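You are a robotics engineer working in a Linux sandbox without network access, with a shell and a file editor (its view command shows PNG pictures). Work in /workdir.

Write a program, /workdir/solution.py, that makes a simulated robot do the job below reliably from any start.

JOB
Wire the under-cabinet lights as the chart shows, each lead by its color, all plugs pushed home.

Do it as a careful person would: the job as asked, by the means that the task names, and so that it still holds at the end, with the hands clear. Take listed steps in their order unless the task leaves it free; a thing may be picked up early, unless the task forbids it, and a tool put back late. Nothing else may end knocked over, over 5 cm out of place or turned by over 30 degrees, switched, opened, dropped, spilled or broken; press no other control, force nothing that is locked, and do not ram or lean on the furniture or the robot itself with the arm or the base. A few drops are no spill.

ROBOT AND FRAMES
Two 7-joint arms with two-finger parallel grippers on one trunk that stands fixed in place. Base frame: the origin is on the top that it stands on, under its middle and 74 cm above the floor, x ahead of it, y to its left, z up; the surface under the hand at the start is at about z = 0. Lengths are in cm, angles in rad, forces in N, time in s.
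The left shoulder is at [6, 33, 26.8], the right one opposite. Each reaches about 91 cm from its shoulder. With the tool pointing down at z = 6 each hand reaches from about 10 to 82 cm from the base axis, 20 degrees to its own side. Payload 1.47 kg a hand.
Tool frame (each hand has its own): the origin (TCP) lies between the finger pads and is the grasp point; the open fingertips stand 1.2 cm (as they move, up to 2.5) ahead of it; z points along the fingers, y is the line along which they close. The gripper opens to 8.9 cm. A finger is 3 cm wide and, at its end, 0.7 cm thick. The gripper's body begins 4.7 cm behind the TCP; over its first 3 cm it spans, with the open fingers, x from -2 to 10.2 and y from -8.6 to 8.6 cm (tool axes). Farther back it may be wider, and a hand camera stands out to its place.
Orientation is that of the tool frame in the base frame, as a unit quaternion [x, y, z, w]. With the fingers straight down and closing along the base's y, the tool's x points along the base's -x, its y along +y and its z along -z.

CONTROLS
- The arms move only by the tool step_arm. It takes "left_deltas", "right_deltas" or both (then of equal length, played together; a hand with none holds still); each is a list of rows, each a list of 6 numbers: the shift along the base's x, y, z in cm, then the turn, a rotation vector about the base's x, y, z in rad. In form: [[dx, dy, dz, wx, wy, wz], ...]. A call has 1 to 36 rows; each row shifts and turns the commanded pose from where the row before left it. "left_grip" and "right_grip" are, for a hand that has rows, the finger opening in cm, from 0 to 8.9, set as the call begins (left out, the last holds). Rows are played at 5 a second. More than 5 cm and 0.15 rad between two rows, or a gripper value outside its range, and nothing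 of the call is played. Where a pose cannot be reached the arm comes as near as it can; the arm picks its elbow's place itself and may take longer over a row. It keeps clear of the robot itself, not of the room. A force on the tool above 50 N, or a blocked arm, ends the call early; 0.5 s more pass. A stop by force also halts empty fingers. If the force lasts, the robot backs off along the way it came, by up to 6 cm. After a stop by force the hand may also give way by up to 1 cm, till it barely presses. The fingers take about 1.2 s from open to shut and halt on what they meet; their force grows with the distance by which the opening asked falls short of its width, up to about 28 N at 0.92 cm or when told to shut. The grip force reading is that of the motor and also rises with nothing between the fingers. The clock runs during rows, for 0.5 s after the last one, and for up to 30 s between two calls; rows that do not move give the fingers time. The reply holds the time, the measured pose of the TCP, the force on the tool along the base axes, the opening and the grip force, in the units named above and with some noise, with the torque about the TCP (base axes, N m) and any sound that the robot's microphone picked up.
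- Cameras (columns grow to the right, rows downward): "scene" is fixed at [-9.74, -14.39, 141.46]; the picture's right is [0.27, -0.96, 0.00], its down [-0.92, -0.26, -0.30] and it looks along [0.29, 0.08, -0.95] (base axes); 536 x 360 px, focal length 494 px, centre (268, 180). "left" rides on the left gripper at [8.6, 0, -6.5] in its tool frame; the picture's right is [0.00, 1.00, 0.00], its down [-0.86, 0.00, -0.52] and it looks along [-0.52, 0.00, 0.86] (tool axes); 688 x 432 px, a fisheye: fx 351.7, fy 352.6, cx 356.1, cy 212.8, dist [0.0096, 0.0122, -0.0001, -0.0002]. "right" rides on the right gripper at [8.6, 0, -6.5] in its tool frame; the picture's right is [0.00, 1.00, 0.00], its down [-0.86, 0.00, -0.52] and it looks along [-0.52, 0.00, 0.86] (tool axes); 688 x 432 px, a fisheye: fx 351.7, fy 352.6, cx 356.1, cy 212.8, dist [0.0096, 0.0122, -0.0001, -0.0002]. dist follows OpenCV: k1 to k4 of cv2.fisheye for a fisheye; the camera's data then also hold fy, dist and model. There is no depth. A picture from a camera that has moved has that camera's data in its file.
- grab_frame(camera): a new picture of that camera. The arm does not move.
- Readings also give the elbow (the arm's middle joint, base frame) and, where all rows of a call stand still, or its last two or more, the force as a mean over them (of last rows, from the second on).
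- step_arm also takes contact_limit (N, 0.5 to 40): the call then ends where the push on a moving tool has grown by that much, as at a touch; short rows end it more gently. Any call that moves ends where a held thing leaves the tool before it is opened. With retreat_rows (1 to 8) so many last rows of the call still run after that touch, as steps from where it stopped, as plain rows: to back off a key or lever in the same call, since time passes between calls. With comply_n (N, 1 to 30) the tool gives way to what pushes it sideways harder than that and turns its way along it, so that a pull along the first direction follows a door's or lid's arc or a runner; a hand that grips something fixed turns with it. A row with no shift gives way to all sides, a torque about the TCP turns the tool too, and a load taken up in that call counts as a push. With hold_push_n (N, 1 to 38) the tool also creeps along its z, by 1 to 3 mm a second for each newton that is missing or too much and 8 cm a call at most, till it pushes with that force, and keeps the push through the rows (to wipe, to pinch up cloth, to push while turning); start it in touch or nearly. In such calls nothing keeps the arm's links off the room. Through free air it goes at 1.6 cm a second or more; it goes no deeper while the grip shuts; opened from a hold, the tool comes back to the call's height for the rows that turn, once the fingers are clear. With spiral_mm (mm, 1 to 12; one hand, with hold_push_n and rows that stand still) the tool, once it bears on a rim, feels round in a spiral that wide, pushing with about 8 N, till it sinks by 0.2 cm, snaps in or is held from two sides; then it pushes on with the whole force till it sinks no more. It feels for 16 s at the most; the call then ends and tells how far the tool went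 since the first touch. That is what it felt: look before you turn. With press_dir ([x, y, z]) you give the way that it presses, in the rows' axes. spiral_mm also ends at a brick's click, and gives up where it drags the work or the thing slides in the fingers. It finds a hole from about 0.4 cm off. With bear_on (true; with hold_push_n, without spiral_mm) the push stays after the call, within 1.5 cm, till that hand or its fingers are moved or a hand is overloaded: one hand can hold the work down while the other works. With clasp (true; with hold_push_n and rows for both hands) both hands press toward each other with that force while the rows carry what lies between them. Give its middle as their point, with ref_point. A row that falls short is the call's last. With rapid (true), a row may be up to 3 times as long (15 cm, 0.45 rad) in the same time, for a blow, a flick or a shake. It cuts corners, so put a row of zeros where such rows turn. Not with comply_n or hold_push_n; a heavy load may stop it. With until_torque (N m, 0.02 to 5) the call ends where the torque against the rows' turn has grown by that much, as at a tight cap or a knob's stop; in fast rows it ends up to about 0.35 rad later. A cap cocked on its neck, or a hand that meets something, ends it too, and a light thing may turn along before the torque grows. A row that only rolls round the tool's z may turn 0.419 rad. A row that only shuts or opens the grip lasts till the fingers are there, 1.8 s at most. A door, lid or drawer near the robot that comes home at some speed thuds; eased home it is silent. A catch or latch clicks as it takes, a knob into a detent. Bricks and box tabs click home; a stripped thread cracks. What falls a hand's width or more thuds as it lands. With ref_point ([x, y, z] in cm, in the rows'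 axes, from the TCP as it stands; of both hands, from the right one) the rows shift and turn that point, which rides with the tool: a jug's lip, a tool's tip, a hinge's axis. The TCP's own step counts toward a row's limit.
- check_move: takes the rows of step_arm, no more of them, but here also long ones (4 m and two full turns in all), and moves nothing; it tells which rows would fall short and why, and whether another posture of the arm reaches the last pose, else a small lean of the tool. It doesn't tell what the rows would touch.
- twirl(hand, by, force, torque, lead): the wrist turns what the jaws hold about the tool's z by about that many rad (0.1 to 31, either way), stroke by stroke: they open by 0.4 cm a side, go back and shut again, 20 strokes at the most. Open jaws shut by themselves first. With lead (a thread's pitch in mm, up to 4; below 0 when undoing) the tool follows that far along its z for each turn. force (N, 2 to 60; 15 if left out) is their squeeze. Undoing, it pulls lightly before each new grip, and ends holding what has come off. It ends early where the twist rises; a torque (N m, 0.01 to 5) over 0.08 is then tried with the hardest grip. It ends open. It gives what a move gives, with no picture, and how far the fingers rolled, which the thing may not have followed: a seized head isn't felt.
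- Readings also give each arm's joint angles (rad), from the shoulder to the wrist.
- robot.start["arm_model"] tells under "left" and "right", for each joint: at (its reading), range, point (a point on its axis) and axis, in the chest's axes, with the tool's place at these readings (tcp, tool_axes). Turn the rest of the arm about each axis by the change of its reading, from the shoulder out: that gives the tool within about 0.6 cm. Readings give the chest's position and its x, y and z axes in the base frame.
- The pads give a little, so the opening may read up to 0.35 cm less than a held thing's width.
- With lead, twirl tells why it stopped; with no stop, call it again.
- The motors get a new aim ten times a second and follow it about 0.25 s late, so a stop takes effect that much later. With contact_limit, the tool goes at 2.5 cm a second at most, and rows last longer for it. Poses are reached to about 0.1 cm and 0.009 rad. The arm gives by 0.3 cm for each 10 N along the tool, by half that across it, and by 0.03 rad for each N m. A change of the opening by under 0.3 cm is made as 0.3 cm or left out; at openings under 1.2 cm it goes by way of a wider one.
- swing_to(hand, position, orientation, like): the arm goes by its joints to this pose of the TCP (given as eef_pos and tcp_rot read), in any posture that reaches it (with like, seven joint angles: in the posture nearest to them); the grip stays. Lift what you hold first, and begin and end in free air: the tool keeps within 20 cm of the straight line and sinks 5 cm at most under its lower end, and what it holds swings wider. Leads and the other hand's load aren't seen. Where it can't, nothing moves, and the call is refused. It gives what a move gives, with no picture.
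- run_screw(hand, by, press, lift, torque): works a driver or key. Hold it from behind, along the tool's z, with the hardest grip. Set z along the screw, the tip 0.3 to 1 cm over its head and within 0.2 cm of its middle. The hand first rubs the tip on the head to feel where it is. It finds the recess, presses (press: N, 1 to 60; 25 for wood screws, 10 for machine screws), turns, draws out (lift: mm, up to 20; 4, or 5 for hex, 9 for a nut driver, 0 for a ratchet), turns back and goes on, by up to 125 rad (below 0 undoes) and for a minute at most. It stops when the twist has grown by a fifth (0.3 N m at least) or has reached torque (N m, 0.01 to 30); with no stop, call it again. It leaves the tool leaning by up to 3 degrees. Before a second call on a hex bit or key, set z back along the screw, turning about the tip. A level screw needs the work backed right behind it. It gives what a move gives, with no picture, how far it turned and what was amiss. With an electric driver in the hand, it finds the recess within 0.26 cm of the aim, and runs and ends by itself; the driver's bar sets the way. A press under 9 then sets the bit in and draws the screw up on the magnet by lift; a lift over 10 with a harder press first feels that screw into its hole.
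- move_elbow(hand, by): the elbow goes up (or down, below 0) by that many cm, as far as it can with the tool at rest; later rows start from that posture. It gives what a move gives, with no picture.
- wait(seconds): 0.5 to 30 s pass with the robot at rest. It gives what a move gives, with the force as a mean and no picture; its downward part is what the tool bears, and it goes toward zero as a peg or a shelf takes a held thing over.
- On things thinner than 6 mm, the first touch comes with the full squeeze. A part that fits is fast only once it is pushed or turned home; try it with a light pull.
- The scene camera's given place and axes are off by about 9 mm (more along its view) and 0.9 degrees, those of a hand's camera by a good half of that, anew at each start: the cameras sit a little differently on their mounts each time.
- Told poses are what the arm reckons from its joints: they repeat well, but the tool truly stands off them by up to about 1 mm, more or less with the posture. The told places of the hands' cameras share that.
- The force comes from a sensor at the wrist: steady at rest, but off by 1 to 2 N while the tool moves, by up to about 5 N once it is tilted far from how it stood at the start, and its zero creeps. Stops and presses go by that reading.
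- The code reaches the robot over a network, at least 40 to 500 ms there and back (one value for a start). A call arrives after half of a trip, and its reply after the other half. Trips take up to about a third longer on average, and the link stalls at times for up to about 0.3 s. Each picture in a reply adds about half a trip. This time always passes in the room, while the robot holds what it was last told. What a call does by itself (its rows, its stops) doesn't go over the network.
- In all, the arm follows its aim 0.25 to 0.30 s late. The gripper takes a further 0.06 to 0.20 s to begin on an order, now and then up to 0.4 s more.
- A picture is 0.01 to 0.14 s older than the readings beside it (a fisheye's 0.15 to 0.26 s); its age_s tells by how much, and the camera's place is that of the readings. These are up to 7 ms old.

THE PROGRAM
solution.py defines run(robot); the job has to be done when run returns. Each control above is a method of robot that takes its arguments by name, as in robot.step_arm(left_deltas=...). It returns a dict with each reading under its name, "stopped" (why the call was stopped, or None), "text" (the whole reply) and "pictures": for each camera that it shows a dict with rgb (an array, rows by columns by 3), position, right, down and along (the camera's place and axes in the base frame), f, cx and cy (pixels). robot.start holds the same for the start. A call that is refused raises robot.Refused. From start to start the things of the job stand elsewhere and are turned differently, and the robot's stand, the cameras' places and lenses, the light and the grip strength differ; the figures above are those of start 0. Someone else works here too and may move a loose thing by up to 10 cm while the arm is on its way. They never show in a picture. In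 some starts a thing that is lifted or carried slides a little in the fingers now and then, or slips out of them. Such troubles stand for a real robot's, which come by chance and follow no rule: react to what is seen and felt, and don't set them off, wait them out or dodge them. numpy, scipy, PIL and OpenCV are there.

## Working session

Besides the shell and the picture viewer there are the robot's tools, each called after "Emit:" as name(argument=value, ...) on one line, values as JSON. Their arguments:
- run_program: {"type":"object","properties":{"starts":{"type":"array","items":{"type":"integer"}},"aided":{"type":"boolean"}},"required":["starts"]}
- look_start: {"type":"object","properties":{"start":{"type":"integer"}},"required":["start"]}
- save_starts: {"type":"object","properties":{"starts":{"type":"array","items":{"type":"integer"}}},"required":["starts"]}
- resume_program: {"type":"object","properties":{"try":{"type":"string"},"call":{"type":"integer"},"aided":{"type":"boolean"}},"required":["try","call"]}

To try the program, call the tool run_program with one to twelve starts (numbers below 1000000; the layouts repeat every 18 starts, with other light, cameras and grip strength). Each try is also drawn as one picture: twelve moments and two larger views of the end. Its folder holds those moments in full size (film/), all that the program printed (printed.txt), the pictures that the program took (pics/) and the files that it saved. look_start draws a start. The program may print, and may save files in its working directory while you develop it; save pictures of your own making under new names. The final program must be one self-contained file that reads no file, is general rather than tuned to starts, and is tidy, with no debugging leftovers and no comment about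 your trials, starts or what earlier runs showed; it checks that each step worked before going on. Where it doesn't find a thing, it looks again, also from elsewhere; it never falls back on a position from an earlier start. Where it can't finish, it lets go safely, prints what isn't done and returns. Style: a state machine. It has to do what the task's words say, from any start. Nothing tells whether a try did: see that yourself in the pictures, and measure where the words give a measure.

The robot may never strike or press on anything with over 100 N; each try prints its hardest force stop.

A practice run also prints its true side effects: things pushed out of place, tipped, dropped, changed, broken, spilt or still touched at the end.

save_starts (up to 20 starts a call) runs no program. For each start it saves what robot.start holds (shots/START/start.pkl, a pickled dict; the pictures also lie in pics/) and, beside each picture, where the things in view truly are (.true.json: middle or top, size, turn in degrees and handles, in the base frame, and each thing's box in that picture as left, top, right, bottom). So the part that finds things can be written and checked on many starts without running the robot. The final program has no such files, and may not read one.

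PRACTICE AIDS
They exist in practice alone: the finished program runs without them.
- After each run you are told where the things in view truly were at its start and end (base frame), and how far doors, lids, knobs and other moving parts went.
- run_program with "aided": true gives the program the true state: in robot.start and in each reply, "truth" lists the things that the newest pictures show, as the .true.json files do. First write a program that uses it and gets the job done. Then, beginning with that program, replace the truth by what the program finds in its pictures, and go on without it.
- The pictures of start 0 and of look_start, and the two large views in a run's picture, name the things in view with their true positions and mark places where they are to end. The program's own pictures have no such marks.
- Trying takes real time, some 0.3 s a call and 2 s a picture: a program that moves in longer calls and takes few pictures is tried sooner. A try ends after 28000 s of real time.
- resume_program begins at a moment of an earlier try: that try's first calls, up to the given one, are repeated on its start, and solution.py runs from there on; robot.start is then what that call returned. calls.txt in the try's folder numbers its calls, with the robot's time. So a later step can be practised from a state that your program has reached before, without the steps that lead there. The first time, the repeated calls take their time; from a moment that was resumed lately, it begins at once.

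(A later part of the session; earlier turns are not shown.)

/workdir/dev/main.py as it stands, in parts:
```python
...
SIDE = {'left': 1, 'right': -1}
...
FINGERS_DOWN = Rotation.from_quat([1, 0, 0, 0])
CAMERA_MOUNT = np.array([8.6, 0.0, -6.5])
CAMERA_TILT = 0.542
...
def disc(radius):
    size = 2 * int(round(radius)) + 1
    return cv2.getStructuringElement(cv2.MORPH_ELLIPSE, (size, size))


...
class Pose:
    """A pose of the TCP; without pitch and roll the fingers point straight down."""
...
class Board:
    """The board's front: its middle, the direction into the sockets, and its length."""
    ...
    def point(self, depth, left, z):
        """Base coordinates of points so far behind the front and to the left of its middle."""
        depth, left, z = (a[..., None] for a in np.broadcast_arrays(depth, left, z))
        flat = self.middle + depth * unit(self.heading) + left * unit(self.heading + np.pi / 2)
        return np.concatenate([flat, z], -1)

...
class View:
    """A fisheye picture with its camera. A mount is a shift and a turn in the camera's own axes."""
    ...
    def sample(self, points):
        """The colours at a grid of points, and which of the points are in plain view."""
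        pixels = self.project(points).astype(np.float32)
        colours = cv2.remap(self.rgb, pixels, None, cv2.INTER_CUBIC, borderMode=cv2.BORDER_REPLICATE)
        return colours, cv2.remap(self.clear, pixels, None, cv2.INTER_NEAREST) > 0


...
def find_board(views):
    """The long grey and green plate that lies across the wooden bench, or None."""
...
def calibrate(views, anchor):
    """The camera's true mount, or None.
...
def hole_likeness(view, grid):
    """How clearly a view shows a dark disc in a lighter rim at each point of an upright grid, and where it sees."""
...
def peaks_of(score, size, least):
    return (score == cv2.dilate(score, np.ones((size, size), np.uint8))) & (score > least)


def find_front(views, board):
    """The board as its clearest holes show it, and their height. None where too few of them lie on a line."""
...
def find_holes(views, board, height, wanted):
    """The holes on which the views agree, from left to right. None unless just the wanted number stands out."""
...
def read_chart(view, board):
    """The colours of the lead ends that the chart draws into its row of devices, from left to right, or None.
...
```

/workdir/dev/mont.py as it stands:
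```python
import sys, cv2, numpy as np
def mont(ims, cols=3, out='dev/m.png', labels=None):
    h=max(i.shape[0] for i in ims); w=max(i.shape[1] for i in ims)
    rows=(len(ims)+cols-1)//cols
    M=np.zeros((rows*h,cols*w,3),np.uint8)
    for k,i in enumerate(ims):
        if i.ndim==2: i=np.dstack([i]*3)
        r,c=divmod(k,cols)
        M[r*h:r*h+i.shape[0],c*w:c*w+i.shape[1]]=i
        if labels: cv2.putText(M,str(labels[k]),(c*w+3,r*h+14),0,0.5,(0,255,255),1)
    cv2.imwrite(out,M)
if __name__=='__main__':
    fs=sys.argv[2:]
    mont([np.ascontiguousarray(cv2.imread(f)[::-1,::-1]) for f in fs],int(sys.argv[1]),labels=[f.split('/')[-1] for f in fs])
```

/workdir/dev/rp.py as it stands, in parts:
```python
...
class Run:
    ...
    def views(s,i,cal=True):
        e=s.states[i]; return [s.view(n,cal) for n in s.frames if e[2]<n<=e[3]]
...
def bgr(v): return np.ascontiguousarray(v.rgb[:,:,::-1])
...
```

```bash
cd /workdir; ls runs/025_start310 runs/025_start310/pics | head -120; cat runs/025_start310/calls.txt | cut -c1-160 | head -100
```

```text
runs/025_start310:
calls.txt
film
film.png
pics
printed.txt
solution.py

runs/025_start310/pics:
000_left.json
000_left.png
000_right.json
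000_right.png
000_scene.json
000_scene.png
008_left.json
008_left.png
009_right.json
009_right.png
012_left.json
012_left.png
014_left.json
014_left.png
017_left.json
017_left.png
019_left.json
019_left.png
022_left.json
022_left.png
024_left.json
024_left.png
027_left.json
027_left.png
030_right.json
030_right.png
032_right.json
032_right.png
035_right.json
035_right.png
037_right.json
037_right.png
040_right.json
040_right.png
042_right.json
042_right.png
045_right.json
045_right.png
048_right.json
048_right.png
051_left.json
051_left.png
053_left.json
053_left.png
056_left.json
056_left.png
058_left.json
058_left.png
061_right.json
061_right.png
063_right.json
063_right.png
065_right.json
065_right.png
068_right.json
068_right.png
071_left.json
071_left.png
073_left.json
073_left.png
075_left.json
075_left.png
078_left.json
078_left.png
081_right.json
081_right.png
083_right.json
083_right.png
085_right.json
085_right.png
088_right.json
088_right.png
091_left.json
091_left.png
093_left.json
093_left.png
095_left.json
095_left.png
098_left.json
098_left.png
100_right.json
100_right.png
103_right.json
103_right.png
105_right.json
105_right.png
107_right.json
107_right.png
1 1.8 s step_arm
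2 3.8 s step_arm
3 7.2 s swing_to
4 10.9 s swing_to
5 14.7 s step_arm
6 15.1 s grab_frame
7 15.8 s grab_frame
8 19.8 s step_arm
9 20.3 s grab_frame
10 24.0 s step_arm
11 24.5 s grab_frame
12 27.8 s step_arm
13 28.2 s grab_frame
14 32.1 s step_arm
15 32.5 s grab_frame
16 36.5 s step_arm
17 36.9 s grab_frame
18 40.6 s step_arm
19 41.0 s grab_frame
20 44.8 s step_arm
21 45.2 s grab_frame
22 51.7 s step_arm
23 52.1 s grab_frame
24 56.0 s step_arm
25 56.4 s grab_frame
26 59.7 s step_arm
27 60.1 s grab_frame
28 64.0 s step_arm
29 64.4 s grab_frame
30 68.5 s step_arm
31 68.9 s grab_frame
32 72.7 s step_arm
33 73.2 s grab_frame
34 77.0 s step_arm
35 77.4 s grab_frame
36 82.1 s step_arm
37 82.6 s grab_frame
38 90.0 s step_arm
39 90.4 s grab_frame
40 92.8 s step_arm
41 93.3 s grab_frame
42 95.7 s step_arm
43 96.0 s grab_frame
44 98.2 s step_arm
45 98.7 s grab_frame
46 105.8 s step_arm
47 106.3 s grab_frame
48 108.6 s step_arm
49 109.0 s grab_frame
50 111.4 s step_arm
51 111.8 s grab_frame
52 113.9 s step_arm
53 114.4 s grab_frame
54 122.4 s step_arm
55 122.8 s grab_frame
56 125.3 s step_arm
57 125.7 s grab_frame
58 128.1 s step_arm
59 128.5 s grab_frame
60 130.9 s step_arm
61 131.3 s grab_frame
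62 138.5 s step_arm
63 138.9 s grab_frame
64 141.3 s step_arm
65 141.7 s grab_frame
66 144.1 s step_arm
67 144.6 s grab_frame
68 147.0 s step_arm
69 147.4 s grab_frame
70 156.6 s step_arm
71 157.0 s grab_frame
72 159.4 s step_arm
73 159.8 s grab_frame
74 162.3 s step_arm
75 162.8 s grab_frame
76 166.0 s step_arm
77 166.4 s grab_frame
78 173.7 s step_arm
79 174.1 s grab_frame
80 176.5 s step_arm
81 176.9 s grab_frame
82 179.3 s step_arm
83 179.7 s grab_frame
84 183.1 s step_arm
85 183.6 s grab_frame
86 193.4 s step_arm
```

View /workdir/runs/025_start310/film.png

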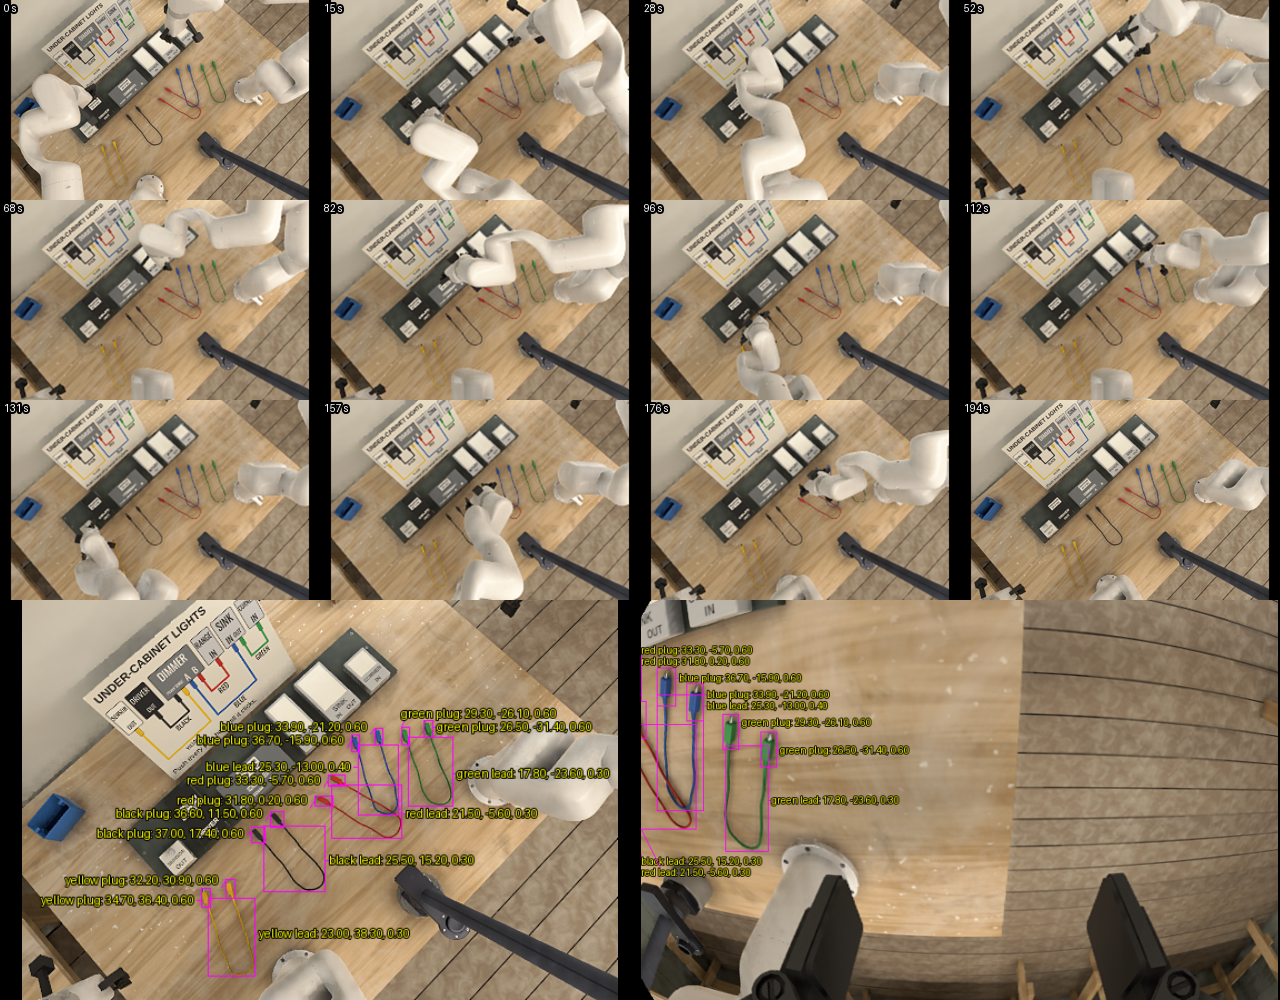

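```bash
cd /workdir; cat dev/rp.py; cat dev/appendix.py; cat dev/build.sh
```

```text
"""offline helpers: load a run, rebuild views and the Wiring object at any state"""
import sys,pickle,glob,os,time; sys.path.insert(0,'/workdir/dev')
import numpy as np, cv2
from main import *
import main
from mont import mont
np.set_printoptions(precision=2, suppress=True, linewidth=220)
class Run:
    def __init__(s,d):
        s.d=d if os.path.isdir(d) else glob.glob(f'/workdir/runs/{d}*')[0]
        s.log=pickle.load(open(s.d+'/log.pkl','rb'))
        s.calls={e[1]:e for e in s.log if e[0]=='call'}; s.states=[e for e in s.log if e[0]=='state']
        s.mounts=s.states[-1][5]['mounts']
        s.files=sorted((f for f in glob.glob(s.d+'/pics/*.png') if not os.path.basename(f).startswith('000')),key=lambda f:int(os.path.basename(f).split('_')[0]))
        s.frames=[n for n,e in s.calls.items() if e[2]=='grab_frame']
        s.files=s.files[-len(s.frames):]
    def reading(s,n):
        while n not in s.calls or 'left_eef_pos' not in s.calls[n][4]: n-=1
        return s.calls[n][4]
    def reply(s,n):
        e=s.calls[n]; r=dict(e[4])
        if e[2]=='grab_frame':
            h=e[3]['camera']; r['pictures']={h:dict(r['pictures'][h],rgb=cv2.imread(s.files[s.frames.index(n)])[:,:,::-1])}
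        return r
    def view(s,n,cal=True):
        h=s.calls[n][3]['camera']; rig=Rig.__new__(Rig); rig.reply=s.reading(n)
        v=View(s.reply(n)['pictures'][h],rig.pose(h),rig.gap(h),s.mounts.get(h) if cal else None); v.hand=h; v.n=n; v.truth=s.calls[n][4].get('truth'); v.tool=rig.pose(h)
        return v
    def views(s,i,cal=True):
        e=s.states[i]; return [s.view(n,cal) for n in s.frames if e[2]<n<=e[3]]
    def idx(s,name): return [i for i,e in enumerate(s.states) if e[1]==name]
    def wiring(s,i):
        "the object as it was after state i"
        d=s.states[i][5]; w=Wiring.__new__(Wiring); w.__dict__.update(d); w.loose={}
        w.board=Board(**d['board']); w.sockets=[Socket(k['pos'],k['heading'],k['colour'],k['filled'],k.get('snapped',k['filled'])) for k in d['sockets']]
        if d['socket']: w.socket=[k for k in w.sockets if np.allclose(k.pos,d['socket']['pos'])][0]
        if d['grip']: w.grip=Grip(**d['grip'])
        if d.get('hold'): w.hold=Hold(**d['hold'])
        if d['plug']: w.plug=Plug(**d['plug'],map=None)
        w.rig=Rig.__new__(Rig); w.rig.reply=s.reading(s.states[i][3]); w.rig.mounts=s.mounts
        return w
    def trace(s,a=0,b=None,calls=False):
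        for i,e in list(enumerate(s.states))[a:b]:
            d=e[5]; g=d['grip']; x=''
            if e[1] in('survey','approach') and e[4] in('approach','grasp'): x=f"{d['hand']} {d['plug']['colour']} {d['plug']['centre']} h{d['plug']['heading']:.2f} sc{d['plug']['score']:.2f} ->y{d['socket']['pos'][1]:.1f} {g['kind']} {g['along']:.1f} z{g['z']:.2f} c{g['cost']:.2f}"
            print(i,e[1],f'[{e[2]}-{e[3]}]',e[4],x)
            if calls:
                for n in range(e[2]+1,e[3]+1):
                    if n in s.calls and s.calls[n][2]!='grab_frame':
                        c=s.calls[n]; r=c[4]; h=d['hand'] or 'left'
                        print('     ',n,r['time_s'],r[h+'_eef_pos'],'gap',r[h+'_finger_gap'],'F',r[h+'_contact_force'],(r['stopped'] or '')[:60],r.get('heard') or '')
def bgr(v): return np.ascontiguousarray(v.rgb[:,:,::-1])
PAL={'yellow':(0,220,255),'red':(0,0,255),'blue':(255,80,0),'green':(0,200,0),'black':(30,30,30)}
def show_map(v,m,plugs=(),grips=(),scale=1,labels=True):
    grid=np.dstack([*np.meshgrid(m.origin[0]+m.step*np.arange(m.shape[0]),m.origin[1]+m.step*np.arange(m.shape[1]),indexing='ij'),np.full(m.shape,m.z)])
    im=v.sample(grid)[0][:,:,::-1].copy(); lab=np.full_like(im,190); lab[~m.seen]=(110,90,90); lab[m.metal]=255
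    for c,k in m.masks.items(): lab[k]=PAL[c]
    out=[]
    for a in (im,lab) if labels else (im,):
        a=cv2.resize(a,None,fx=scale,fy=scale,interpolation=cv2.INTER_LINEAR)
        P=lambda x:np.round(((m.pixel(x)+.5)*scale-.5)*16).astype(np.int32)
        for p in plugs:
            cv2.polylines(a,[cv2.convexHull(P(m.silhouette(p.centre,p.heading,-1.3,1.3,.58,.5))),P(rectangle(p.centre,p.heading,1.3,2.3,.26))],True,(255,0,255),1,cv2.LINE_AA,4)
        for g in grips:
            for sd in (1,-1): cv2.polylines(a,[P(rectangle(g.point+sd*(g.opening/2+.4)*unit(g.heading+np.pi/2),g.heading,-1.5,1.5,.4))],True,(255,255,0),1,cv2.LINE_AA,4)
        out.append(np.ascontiguousarray(a[::-1,::-1]))
    return out


# ======== development harness (not part of the final program) ========
import pickle as _pickle, time as _time, traceback as _tb
np.set_printoptions(precision=2, suppress=True, linewidth=200)
_LOG = []
MAX_ROUNDS = 40
class _Rec:
    def __init__(s, robot):
        s._r = robot; s.start = robot.start; s.Refused = robot.Refused; s.n = 0
    def __getattr__(s, name):
        f = getattr(s._r, name)
        def call(**kw):
            s.n += 1
            try: r = f(**kw)
            except s.Refused as e:
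                _LOG.append(('refused', s.n, name, str(e))); print('   refused', name, str(e)[:150]); raise
            q = {k: v for k, v in r.items() if k != 'pictures'}
            q['pictures'] = {c: {k: v for k, v in p.items() if k != 'rgb'} for c, p in (r.get('pictures') or {}).items()}
            _LOG.append(('call', s.n, name, kw, q))
            return r
        return call
_STATES = 'get_ready locate_board calibrate_cameras study_chart locate_sockets survey map_cords approach grasp carry push_home pull_clear put_down inspect press finish'.split()
def _snapshot(w):
    d = dict(w.__dict__); d.pop('rig'); d.pop('loose'); d['mounts'] = dict(w.rig.mounts)
    def plain(o):
        if hasattr(o, '__dataclass_fields__'): return {k: plain(v) for k, v in o.__dict__.items() if k != 'map'}
        if isinstance(o, (list, tuple)): return [plain(v) for v in o]
        if isinstance(o, dict): return {k: plain(v) for k, v in o.items()}
        return o
    return plain(d)
def _wrap(name):
    f = getattr(Wiring, name)
    def g(self):
        n0 = self.rig.robot.n; t = _time.process_time()
        nxt = f(self)
        _LOG.append(('state', name, n0, self.rig.robot.n, nxt.__name__ if nxt else None, _snapshot(self), _time.process_time() - t))
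        return nxt
    g.__name__ = name
    setattr(Wiring, name, g)
for _n in _STATES:
    if hasattr(Wiring, _n): _wrap(_n)
def run(robot):
    try:
        Wiring(_Rec(robot)).run()
    except Exception:
        print(_tb.format_exc()[-900:])
    finally:
        _pickle.dump(_LOG, open('log.pkl', 'wb'))
        print(''.join({'survey': ' S', 'map_cords': 'M', 'approach': 'a', 'grasp': 'g', 'carry': 'c', 'push_home': 'P', 'pull_clear': 'L', 'put_down': 'D', 'inspect': ' I', 'press': 'R'}.get(e[1], '.') for e in _LOG if e[0] == 'state'))
#!/bin/sh
cd /workdir; cat dev/main.py dev/appendix.py > solution.py; python -c "import ast;ast.parse(open('solution.py').read())"
```

```bash
cd /workdir; cat runs/025_start310/pics/051_left.json; cat > dev/pl.py <<'EOF'
"""views from a run without log.pkl"""
import sys,glob,os,json; sys.path.insert(0,'/workdir/dev')
from rp import *
def load(f,mount=None,gap=8.87):
    j=json.load(open(f[:-4]+'.json')); j['rgb']=cv2.imread(f)[:,:,::-1]
    A=np.array([j['right'],j['down'],j['along']],float).T
    t=CAMERA_TILT; M=np.array([[0,1,0],[-np.cos(t),0,-np.sin(t)],[-np.sin(t),0,np.cos(t)]]).T
    R=Rotation.from_matrix(A@M.T); pos=np.array(j['position'])-R.apply(CAMERA_MOUNT)
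    tool=Pose(pos,*(R*FINGERS_DOWN.inv()).as_euler('ZYX'))
    v=View(j,tool,gap,mount); v.f=f; return v
def files(d): return sorted((f for f in glob.glob(f'/workdir/runs/{d}/pics/*.png') if not os.path.basename(f).startswith('000')),key=lambda f:int(os.path.basename(f).split('_')[0]))
def hand(f): return 'left' if 'left' in os.path.basename(f) else 'right'
def setup(d):
    F=files(d); board=find_board([load(f) for f in F[:2]]); mounts={}
    for k,(h,side) in enumerate(SIDE.items()):
        mounts[h]=calibrate([load(f) for f in F[2+7*k:9+7*k]],board.point(0.0,side*18,3.0))
    return F,board,mounts
EOF
cat > /tmp/a.py <<'EOF'
import sys; sys.path.insert(0,'/workdir/dev')
from pl import *
F,board,mounts=setup('025_start310'); print(board,mounts)
v=load(F[16],mounts[hand(F[16])]); print(read_chart(v,board))
V=[load(f,mounts[hand(f)]) for f in F[17:]]
for n in (8,16,24):
    fr=find_front(V[:n],board); print(fr)
    if fr: print(find_holes(V[:n],*fr,10))
cv2.imwrite('/tmp/m.png',np.vstack([np.hstack([bgr(v) for v in V[i:i+2]]) for i in (0,2,4,6)]))
EOF
python /tmp/a.py
```

```text
{"position": [26.96, 4.3, 13.32], "right": [-0.0042, 1.0, -0.0014], "down": [0.5375, 0.0034, 0.8433], "along": [0.8433, 0.0027, -0.5375], "f": 351.7, "cx": 356.1, "cy": 212.8, "fy": 352.6, "dist": [0.0096, 0.0122, -0.0001, -0.0002], "model": "fisheye", "age_s": 0.2}Board(middle=array([42.25,  2.12]), heading=np.float64(0.0), length=77.75) {'left': array([0.07, 0.09, 0.16, 0.  , 0.01, 0.01]), 'right': array([-0.12, -0.47, -0.26, -0.  , -0.  ,  0.  ])}
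('yellow', 'black', 'black', 'yellow', 'blue', 'red', 'red', 'blue', 'green', 'green')
(Board(middle=array([42.52,  2.12]), heading=-6.416246906493228e-05, length=77.75), np.float64(3.2534700756799544))
[array([42.52, 34.63,  3.25]), array([42.52, 24.64,  3.25]), array([42.52, 14.44,  3.25]), array([42.52, 10.24,  3.25]), array([42.52,  6.01,  3.25]), array([42.52,  1.78,  3.25]), array([42.52, -7.94,  3.25]), array([ 42.52, -16.82,   3.25]), array([ 42.52, -21.05,   3.25]), array([ 42.52, -30.47,   3.25])]
(Board(middle=array([42.51,  2.12]), heading=-0.00041621128014357467, length=77.75), np.float64(3.2556171049547813))
[array([42.53, 34.63,  3.26]), array([42.52, 24.64,  3.26]), array([42.52, 14.44,  3.26]), array([42.51, 10.24,  3.26]), array([42.51,  6.04,  3.26]), array([42.51,  1.78,  3.26]), array([42.51, -7.94,  3.26]), array([ 42.5 , -16.85,   3.26]), array([ 42.5 , -21.05,   3.26]), array([ 42.5 , -30.44,   3.26])]
(Board(middle=array([42.5 ,  2.12]), heading=-0.0002791796065764185, length=77.75), np.float64(3.2577371735206206))
None
```

```bash
cd /workdir; cat > /tmp/a.py <<'EOF'
import sys; sys.path.insert(0,'/workdir/dev')
from pl import *
def holes_dbg(views,board,height):
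    half = board.length / 2 + 2
    grid = board.point(0.0, *np.meshgrid(np.arange(half, -half, -0.03), height + np.arange(-0.75, 0.75, 0.03)))
    total, weights = 0.0, 1e-3
    for view in views:
        likeness, seen = hole_likeness(view, grid)
        weight = seen * (20 / np.linalg.norm(grid - view.eye, axis=-1)) ** 6
        total, weights = total + weight * likeness, weights + weight
    score = (total / weights)[18:-18]
    rows, columns = np.nonzero(peaks_of(score, 61, 0.0))
    o=np.argsort(-score[rows,columns])[:13]
    print([(round(float(grid[0,c,1]),1),round(float(score[r,c]),3)) for r,c in zip(rows[o],columns[o])])
if __name__=='__main__':
  F,board,mounts=setup('025_start310'); print(board,mounts)
  V=[load(f,mounts[hand(f)]) for f in F[17:]]
  for n in (8,16,24):
    fr=find_front(V[:n],board); holes_dbg(V[:n],*fr)
  cv2.imwrite('/tmp/m.png',np.vstack([np.hstack([bgr(v) for v in V[i:i+2]]) for i in (0,2,4,6)]))
EOF
python /tmp/a.py
```

```text
Board(middle=array([42.25,  2.12]), heading=np.float64(0.0), length=77.75) {'left': array([0.07, 0.09, 0.16, 0.  , 0.01, 0.01]), 'right': array([-0.12, -0.47, -0.26, -0.  , -0.  ,  0.  ])}
[(-16.8, 0.835), (34.6, 0.765), (-30.5, 0.763), (-21.1, 0.736), (-7.9, 0.634), (14.4, 0.496), (10.2, 0.338), (6.0, 0.337), (1.8, 0.308), (24.6, 0.064), (37.7, 0.014), (-26.0, 0.012), (28.7, 0.011)]
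[(-16.9, 0.928), (-21.1, 0.854), (-30.4, 0.843), (34.6, 0.836), (-7.9, 0.757), (10.2, 0.525), (14.4, 0.501), (6.0, 0.45), (1.8, 0.323), (24.6, 0.084), (37.7, 0.031), (-34.0, 0.025), (28.9, 0.013)]
[(-16.9, 0.901), (-21.1, 0.84), (-30.4, 0.835), (34.6, 0.811), (-7.9, 0.728), (14.4, 0.491), (10.2, 0.479), (6.0, 0.42), (1.8, 0.307), (24.6, 0.047), (37.7, 0.03), (-34.0, 0.02), (28.9, 0.009)]
```

View /tmp/m.png

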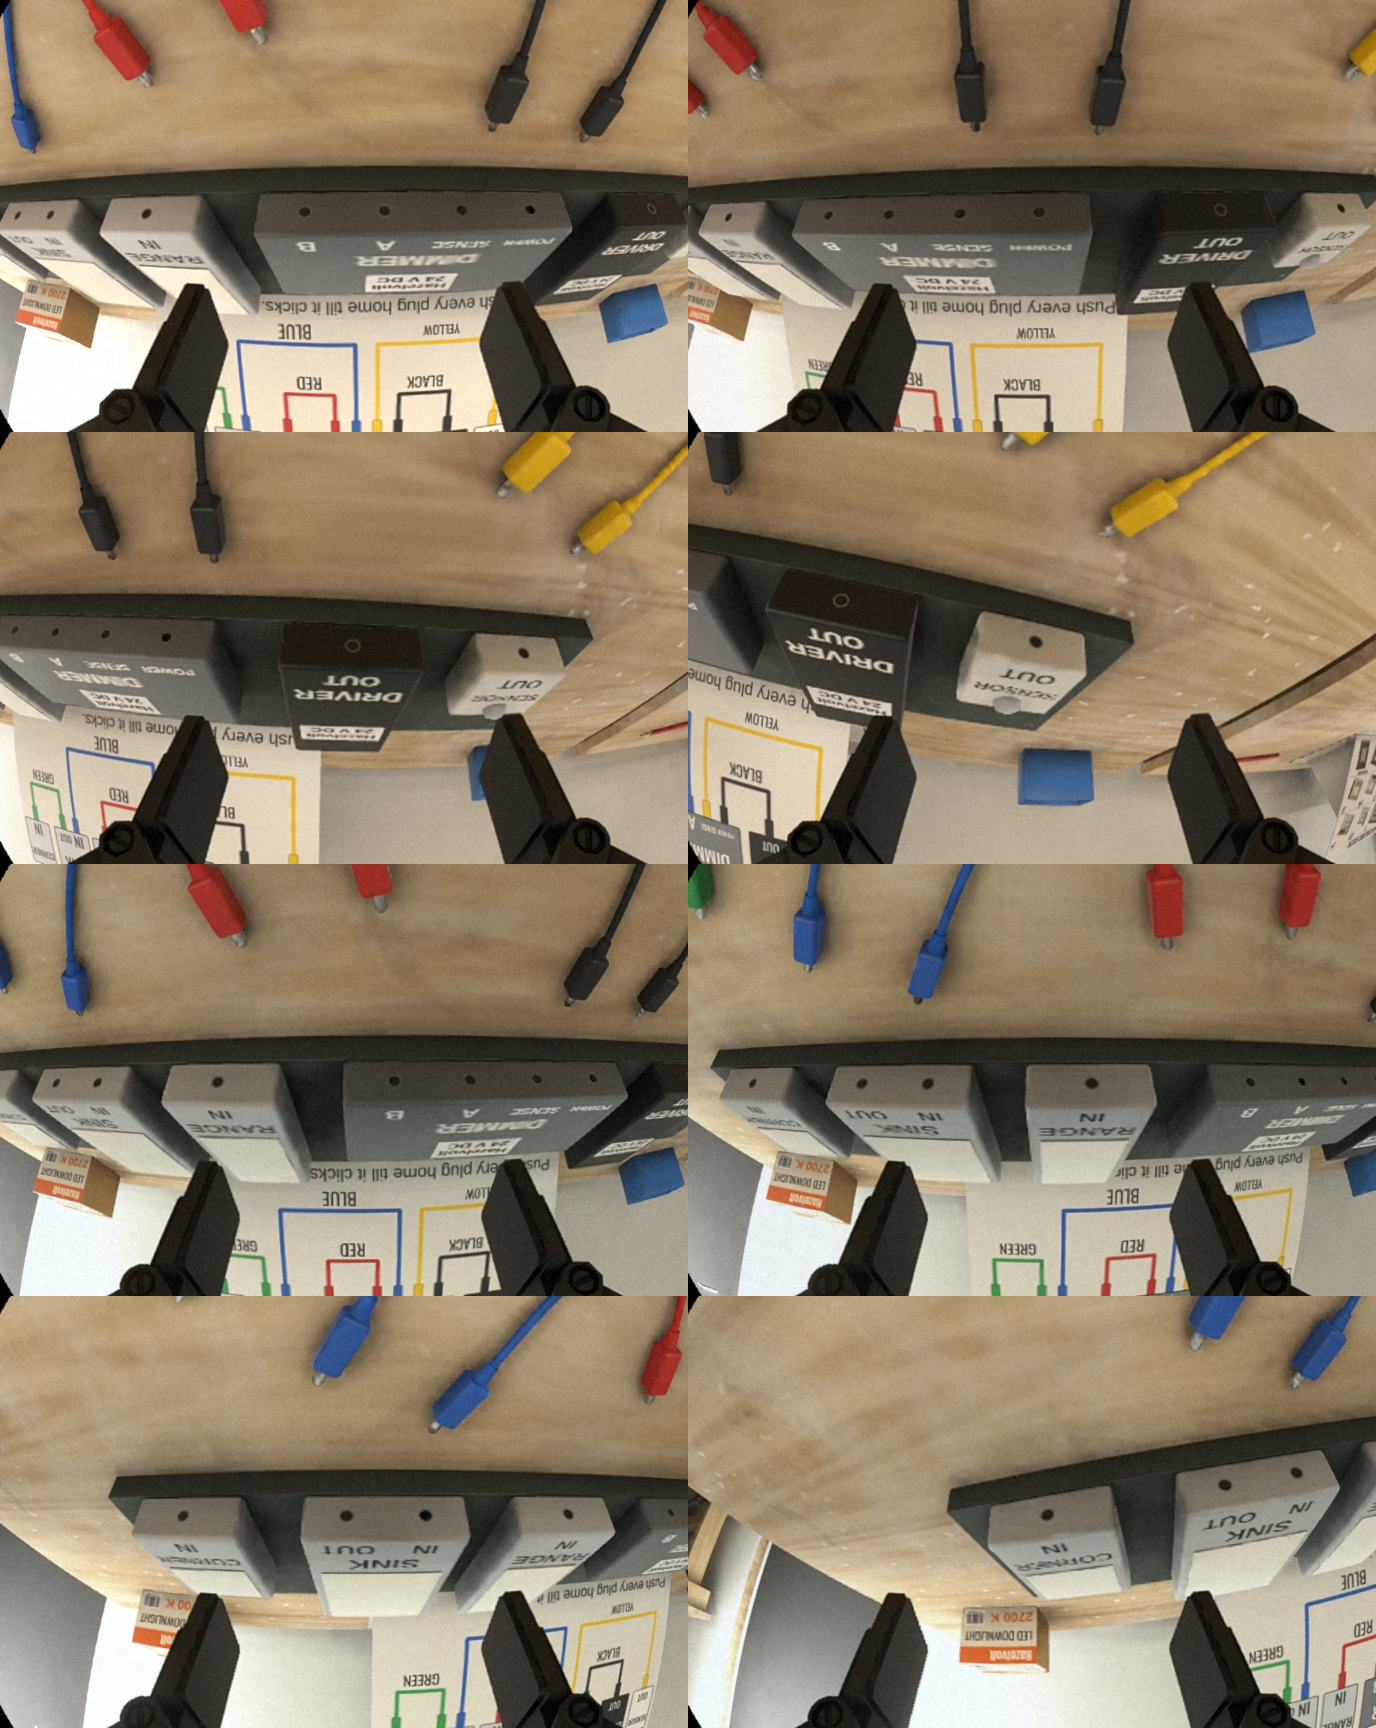

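```bash
cd /workdir; ls runs | wc -l; ls runs/*/log.pkl | wc -l; nproc; cat > /tmp/b.py <<'EOF'
import sys; sys.path.insert(0,'/workdir/dev')
from pl import *
F,board,mounts=setup('025_start310')
V=[load(f,mounts[hand(f)]) for f in F[17:]]
b,h=find_front(V[:8],board)
rows=[]
for y in (24.62,14.43):
  ims=[]
  for v in V:
    if hand(v.f)=='right' or abs(v.eye[1]-y)>16: continue
    g=b.point(0.0,*np.meshgrid(y-b.middle[1]+np.arange(-.9,.9,.01),h+np.arange(-.9,.9,.01)))
    rgb,seen=v.sample(g); im=np.clip(rgb.astype(float)*2.2,0,255).astype(np.uint8)[:,:,::-1].copy()
    for a in np.arange(8)*np.pi/4: cv2.circle(im,(int(90+39*np.cos(a)),int(90+39*np.sin(a))),1,(0,255,0),-1)
    g2=b.point(0.0,*np.meshgrid(y-b.middle[1]+np.arange(-.9,.9,.03),h+np.arange(-.9,.9,.03)))
    l,s=hole_likeness(v,g2); cv2.putText(im,f'{l.max():.2f} {v.eye[1]:.0f}',(2,14),0,.5,(255,255,255),1)
    ims.append(im)
  rows.append(np.hstack((ims+[ims[0]*0]*9)[:9]))
cv2.imwrite('/tmp/m.png',np.vstack(rows))
EOF
python /tmp/b.py
```

```text
111
93
2
```

View /tmp/m.png

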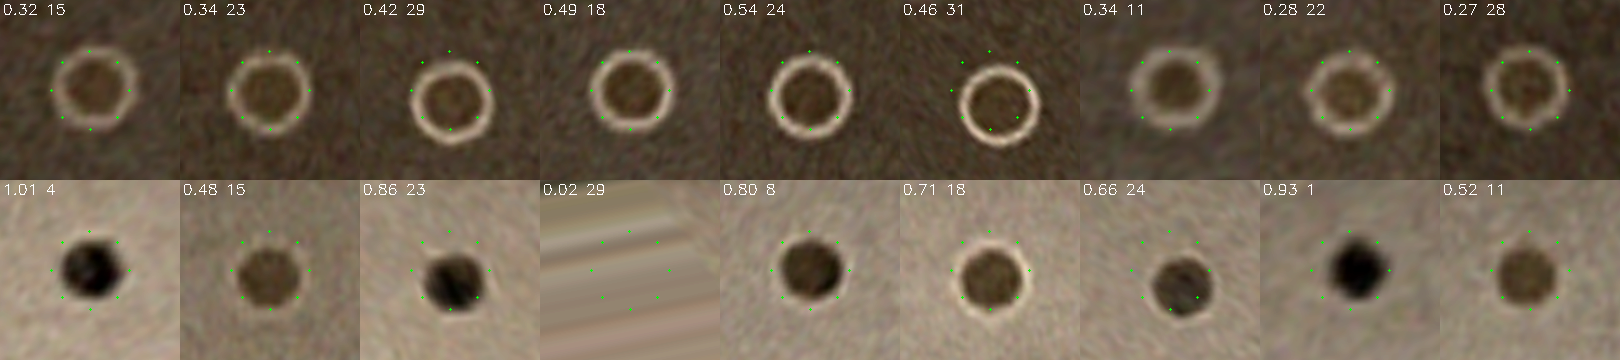

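```bash
cd /workdir; cat > dev/fuse.py <<'EOF'
import sys; sys.path.insert(0,'/workdir/dev')
from pl import *
from multiprocessing import Pool
REL=np.array([32.5,22.5,12.3,8.1,3.9,-0.3,-10.0,-18.9,-23.1,-32.5])
VAR={'old':lambda l:l,
 'd3b2':lambda l:cv2.GaussianBlur(cv2.dilate(l,disc(3)),(0,0),2),
 'd4b3':lambda l:cv2.GaussianBlur(cv2.dilate(l,disc(4)),(0,0),3),
 'd6b3':lambda l:cv2.GaussianBlur(cv2.dilate(l,disc(6)),(0,0),3),
 'c+d4b3':lambda l:cv2.GaussianBlur(cv2.dilate(np.maximum(l,0),disc(4)),(0,0),3)}
def one(d):
    cv2.setNumThreads(1)
    try:
        if os.path.exists(f'/workdir/runs/{d}/log.pkl'):
            r=Run('/workdir/runs/'+d); i=r.idx('locate_sockets')[0]; V=r.views(i); board=Board(**r.states[i-1][5]['board'])
        else:
            F,board,mounts=setup(d); V=[load(f,mounts[hand(f)]) for f in F[17:25]]
        n=len(V); V=V[:8]
        board,height=find_front(V,board)
    except Exception as e: return d,None
    half = board.length / 2 + 2
    grid = board.point(0.0, *np.meshgrid(np.arange(half, -half, -0.03), height + np.arange(-0.75, 0.75, 0.03)))
    L=[hole_likeness(v,grid) for v in V]; W=[s*(20/np.linalg.norm(grid-v.eye,axis=-1))**6 for v,(l,s) in zip(V,L)]
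    out={}
    for k,f in VAR.items():
        score=(sum(w*f(l) for w,(l,s) in zip(W,L))/(sum(W)+1e-3))[18:-18]
        rows,columns=np.nonzero(peaks_of(score,61,0.0)); c=np.r_[score[rows,columns],np.zeros(11)]; o=np.argsort(-c)
        ys=grid[0,np.sort(columns[o[:10]]),1]; off=ys-REL; cen=np.round(np.median(off))
        out[k]=(c[o[9]],c[o[10]],off-cen)
    return d,(n,board.middle[0],height,out)
if __name__=='__main__':
    ds=sorted(os.listdir('/workdir/runs'))
    with Pool(2) as p: R=[x for x in p.map(one,ds) if x[1]]
    pickle.dump(R,open('/tmp/fuse.pkl','wb')); print(len(R),'runs; more rounds:',[(d,x[0]) for d,x in R if x[0]>8])
    for k in VAR:
        a=np.array([x[3][k][:2] for d,x in R]); e=np.array([x[3][k][2] for d,x in R])
        print(k,'10th',np.sort(a[:,0])[:6].round(3).tolist(),'11th',np.sort(a[:,1])[-4:].round(3).tolist(),'ratio',np.sort(a[:,0]/(a[:,1]+1e-6))[:6].round(1).tolist(),'err sd',e.std(0).round(3).tolist(),'max',np.abs(e).max().round(2))
    print('x',np.percentile([x[1]%5 for d,x in R],[0,10,50,90,100]),'z',np.percentile([x[2] for d,x in R],[0,10,50,90,100]))
EOF
time python dev/fuse.py
```

```text
96 runs; more rounds: [('009_start0', 24), ('009_start3', 24), ('011_start19', 16), ('011_start23', 24), ('012_start29', 16), ('021_start229', 16)]
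old 10th [0.013, 0.016, 0.016, 0.025, 0.064, 0.068] 11th [0.042, 0.045, 0.049, 0.054] ratio [1.0, 1.1, 1.3, 1.6, 3.0, 3.1] err sd [0.759, 0.677, 0.268, 0.608, 0.608, 0.838, 0.537, 0.109, 0.393, 0.625] max 6.26
d3b2 10th [0.028, 0.033, 0.123, 0.167, 0.174, 0.179] 11th [0.049, 0.049, 0.052, 0.057] ratio [1.3, 1.5, 4.0, 4.4, 4.6, 5.0] err sd [0.641, 0.098, 0.13, 0.488, 0.487, 0.49, 0.079, 0.048, 0.056, 0.699] max 6.29
d4b3 10th [0.029, 0.036, 0.097, 0.14, 0.146, 0.156] 11th [0.05, 0.051, 0.052, 0.055] ratio [1.4, 1.6, 3.1, 3.9, 4.0, 4.1] err sd [0.638, 0.098, 0.13, 0.484, 0.487, 0.49, 0.079, 0.049, 0.056, 0.692] max 6.26
d6b3 10th [0.034, 0.048, 0.143, 0.205, 0.21, 0.224] 11th [0.057, 0.059, 0.06, 0.066] ratio [1.2, 1.8, 3.9, 4.5, 4.6, 4.8] err sd [0.641, 0.098, 0.13, 0.488, 0.487, 0.49, 0.08, 0.049, 0.056, 0.699] max 6.29
c+d4b3 10th [0.032, 0.053, 0.119, 0.164, 0.172, 0.182] 11th [0.063, 0.066, 0.069, 0.07] ratio [1.0, 1.7, 3.1, 3.4, 3.6, 4.0] err sd [0.081, 0.058, 0.054, 0.051, 0.047, 0.044, 0.044, 0.52, 0.691, 1.457] max 13.41
x [1.91 2.4  2.44 2.51 2.61] z [3.11 3.17 3.22 3.3  3.55]
real	1m33.474s
user	2m12.980s
sys	0m5.332s
```

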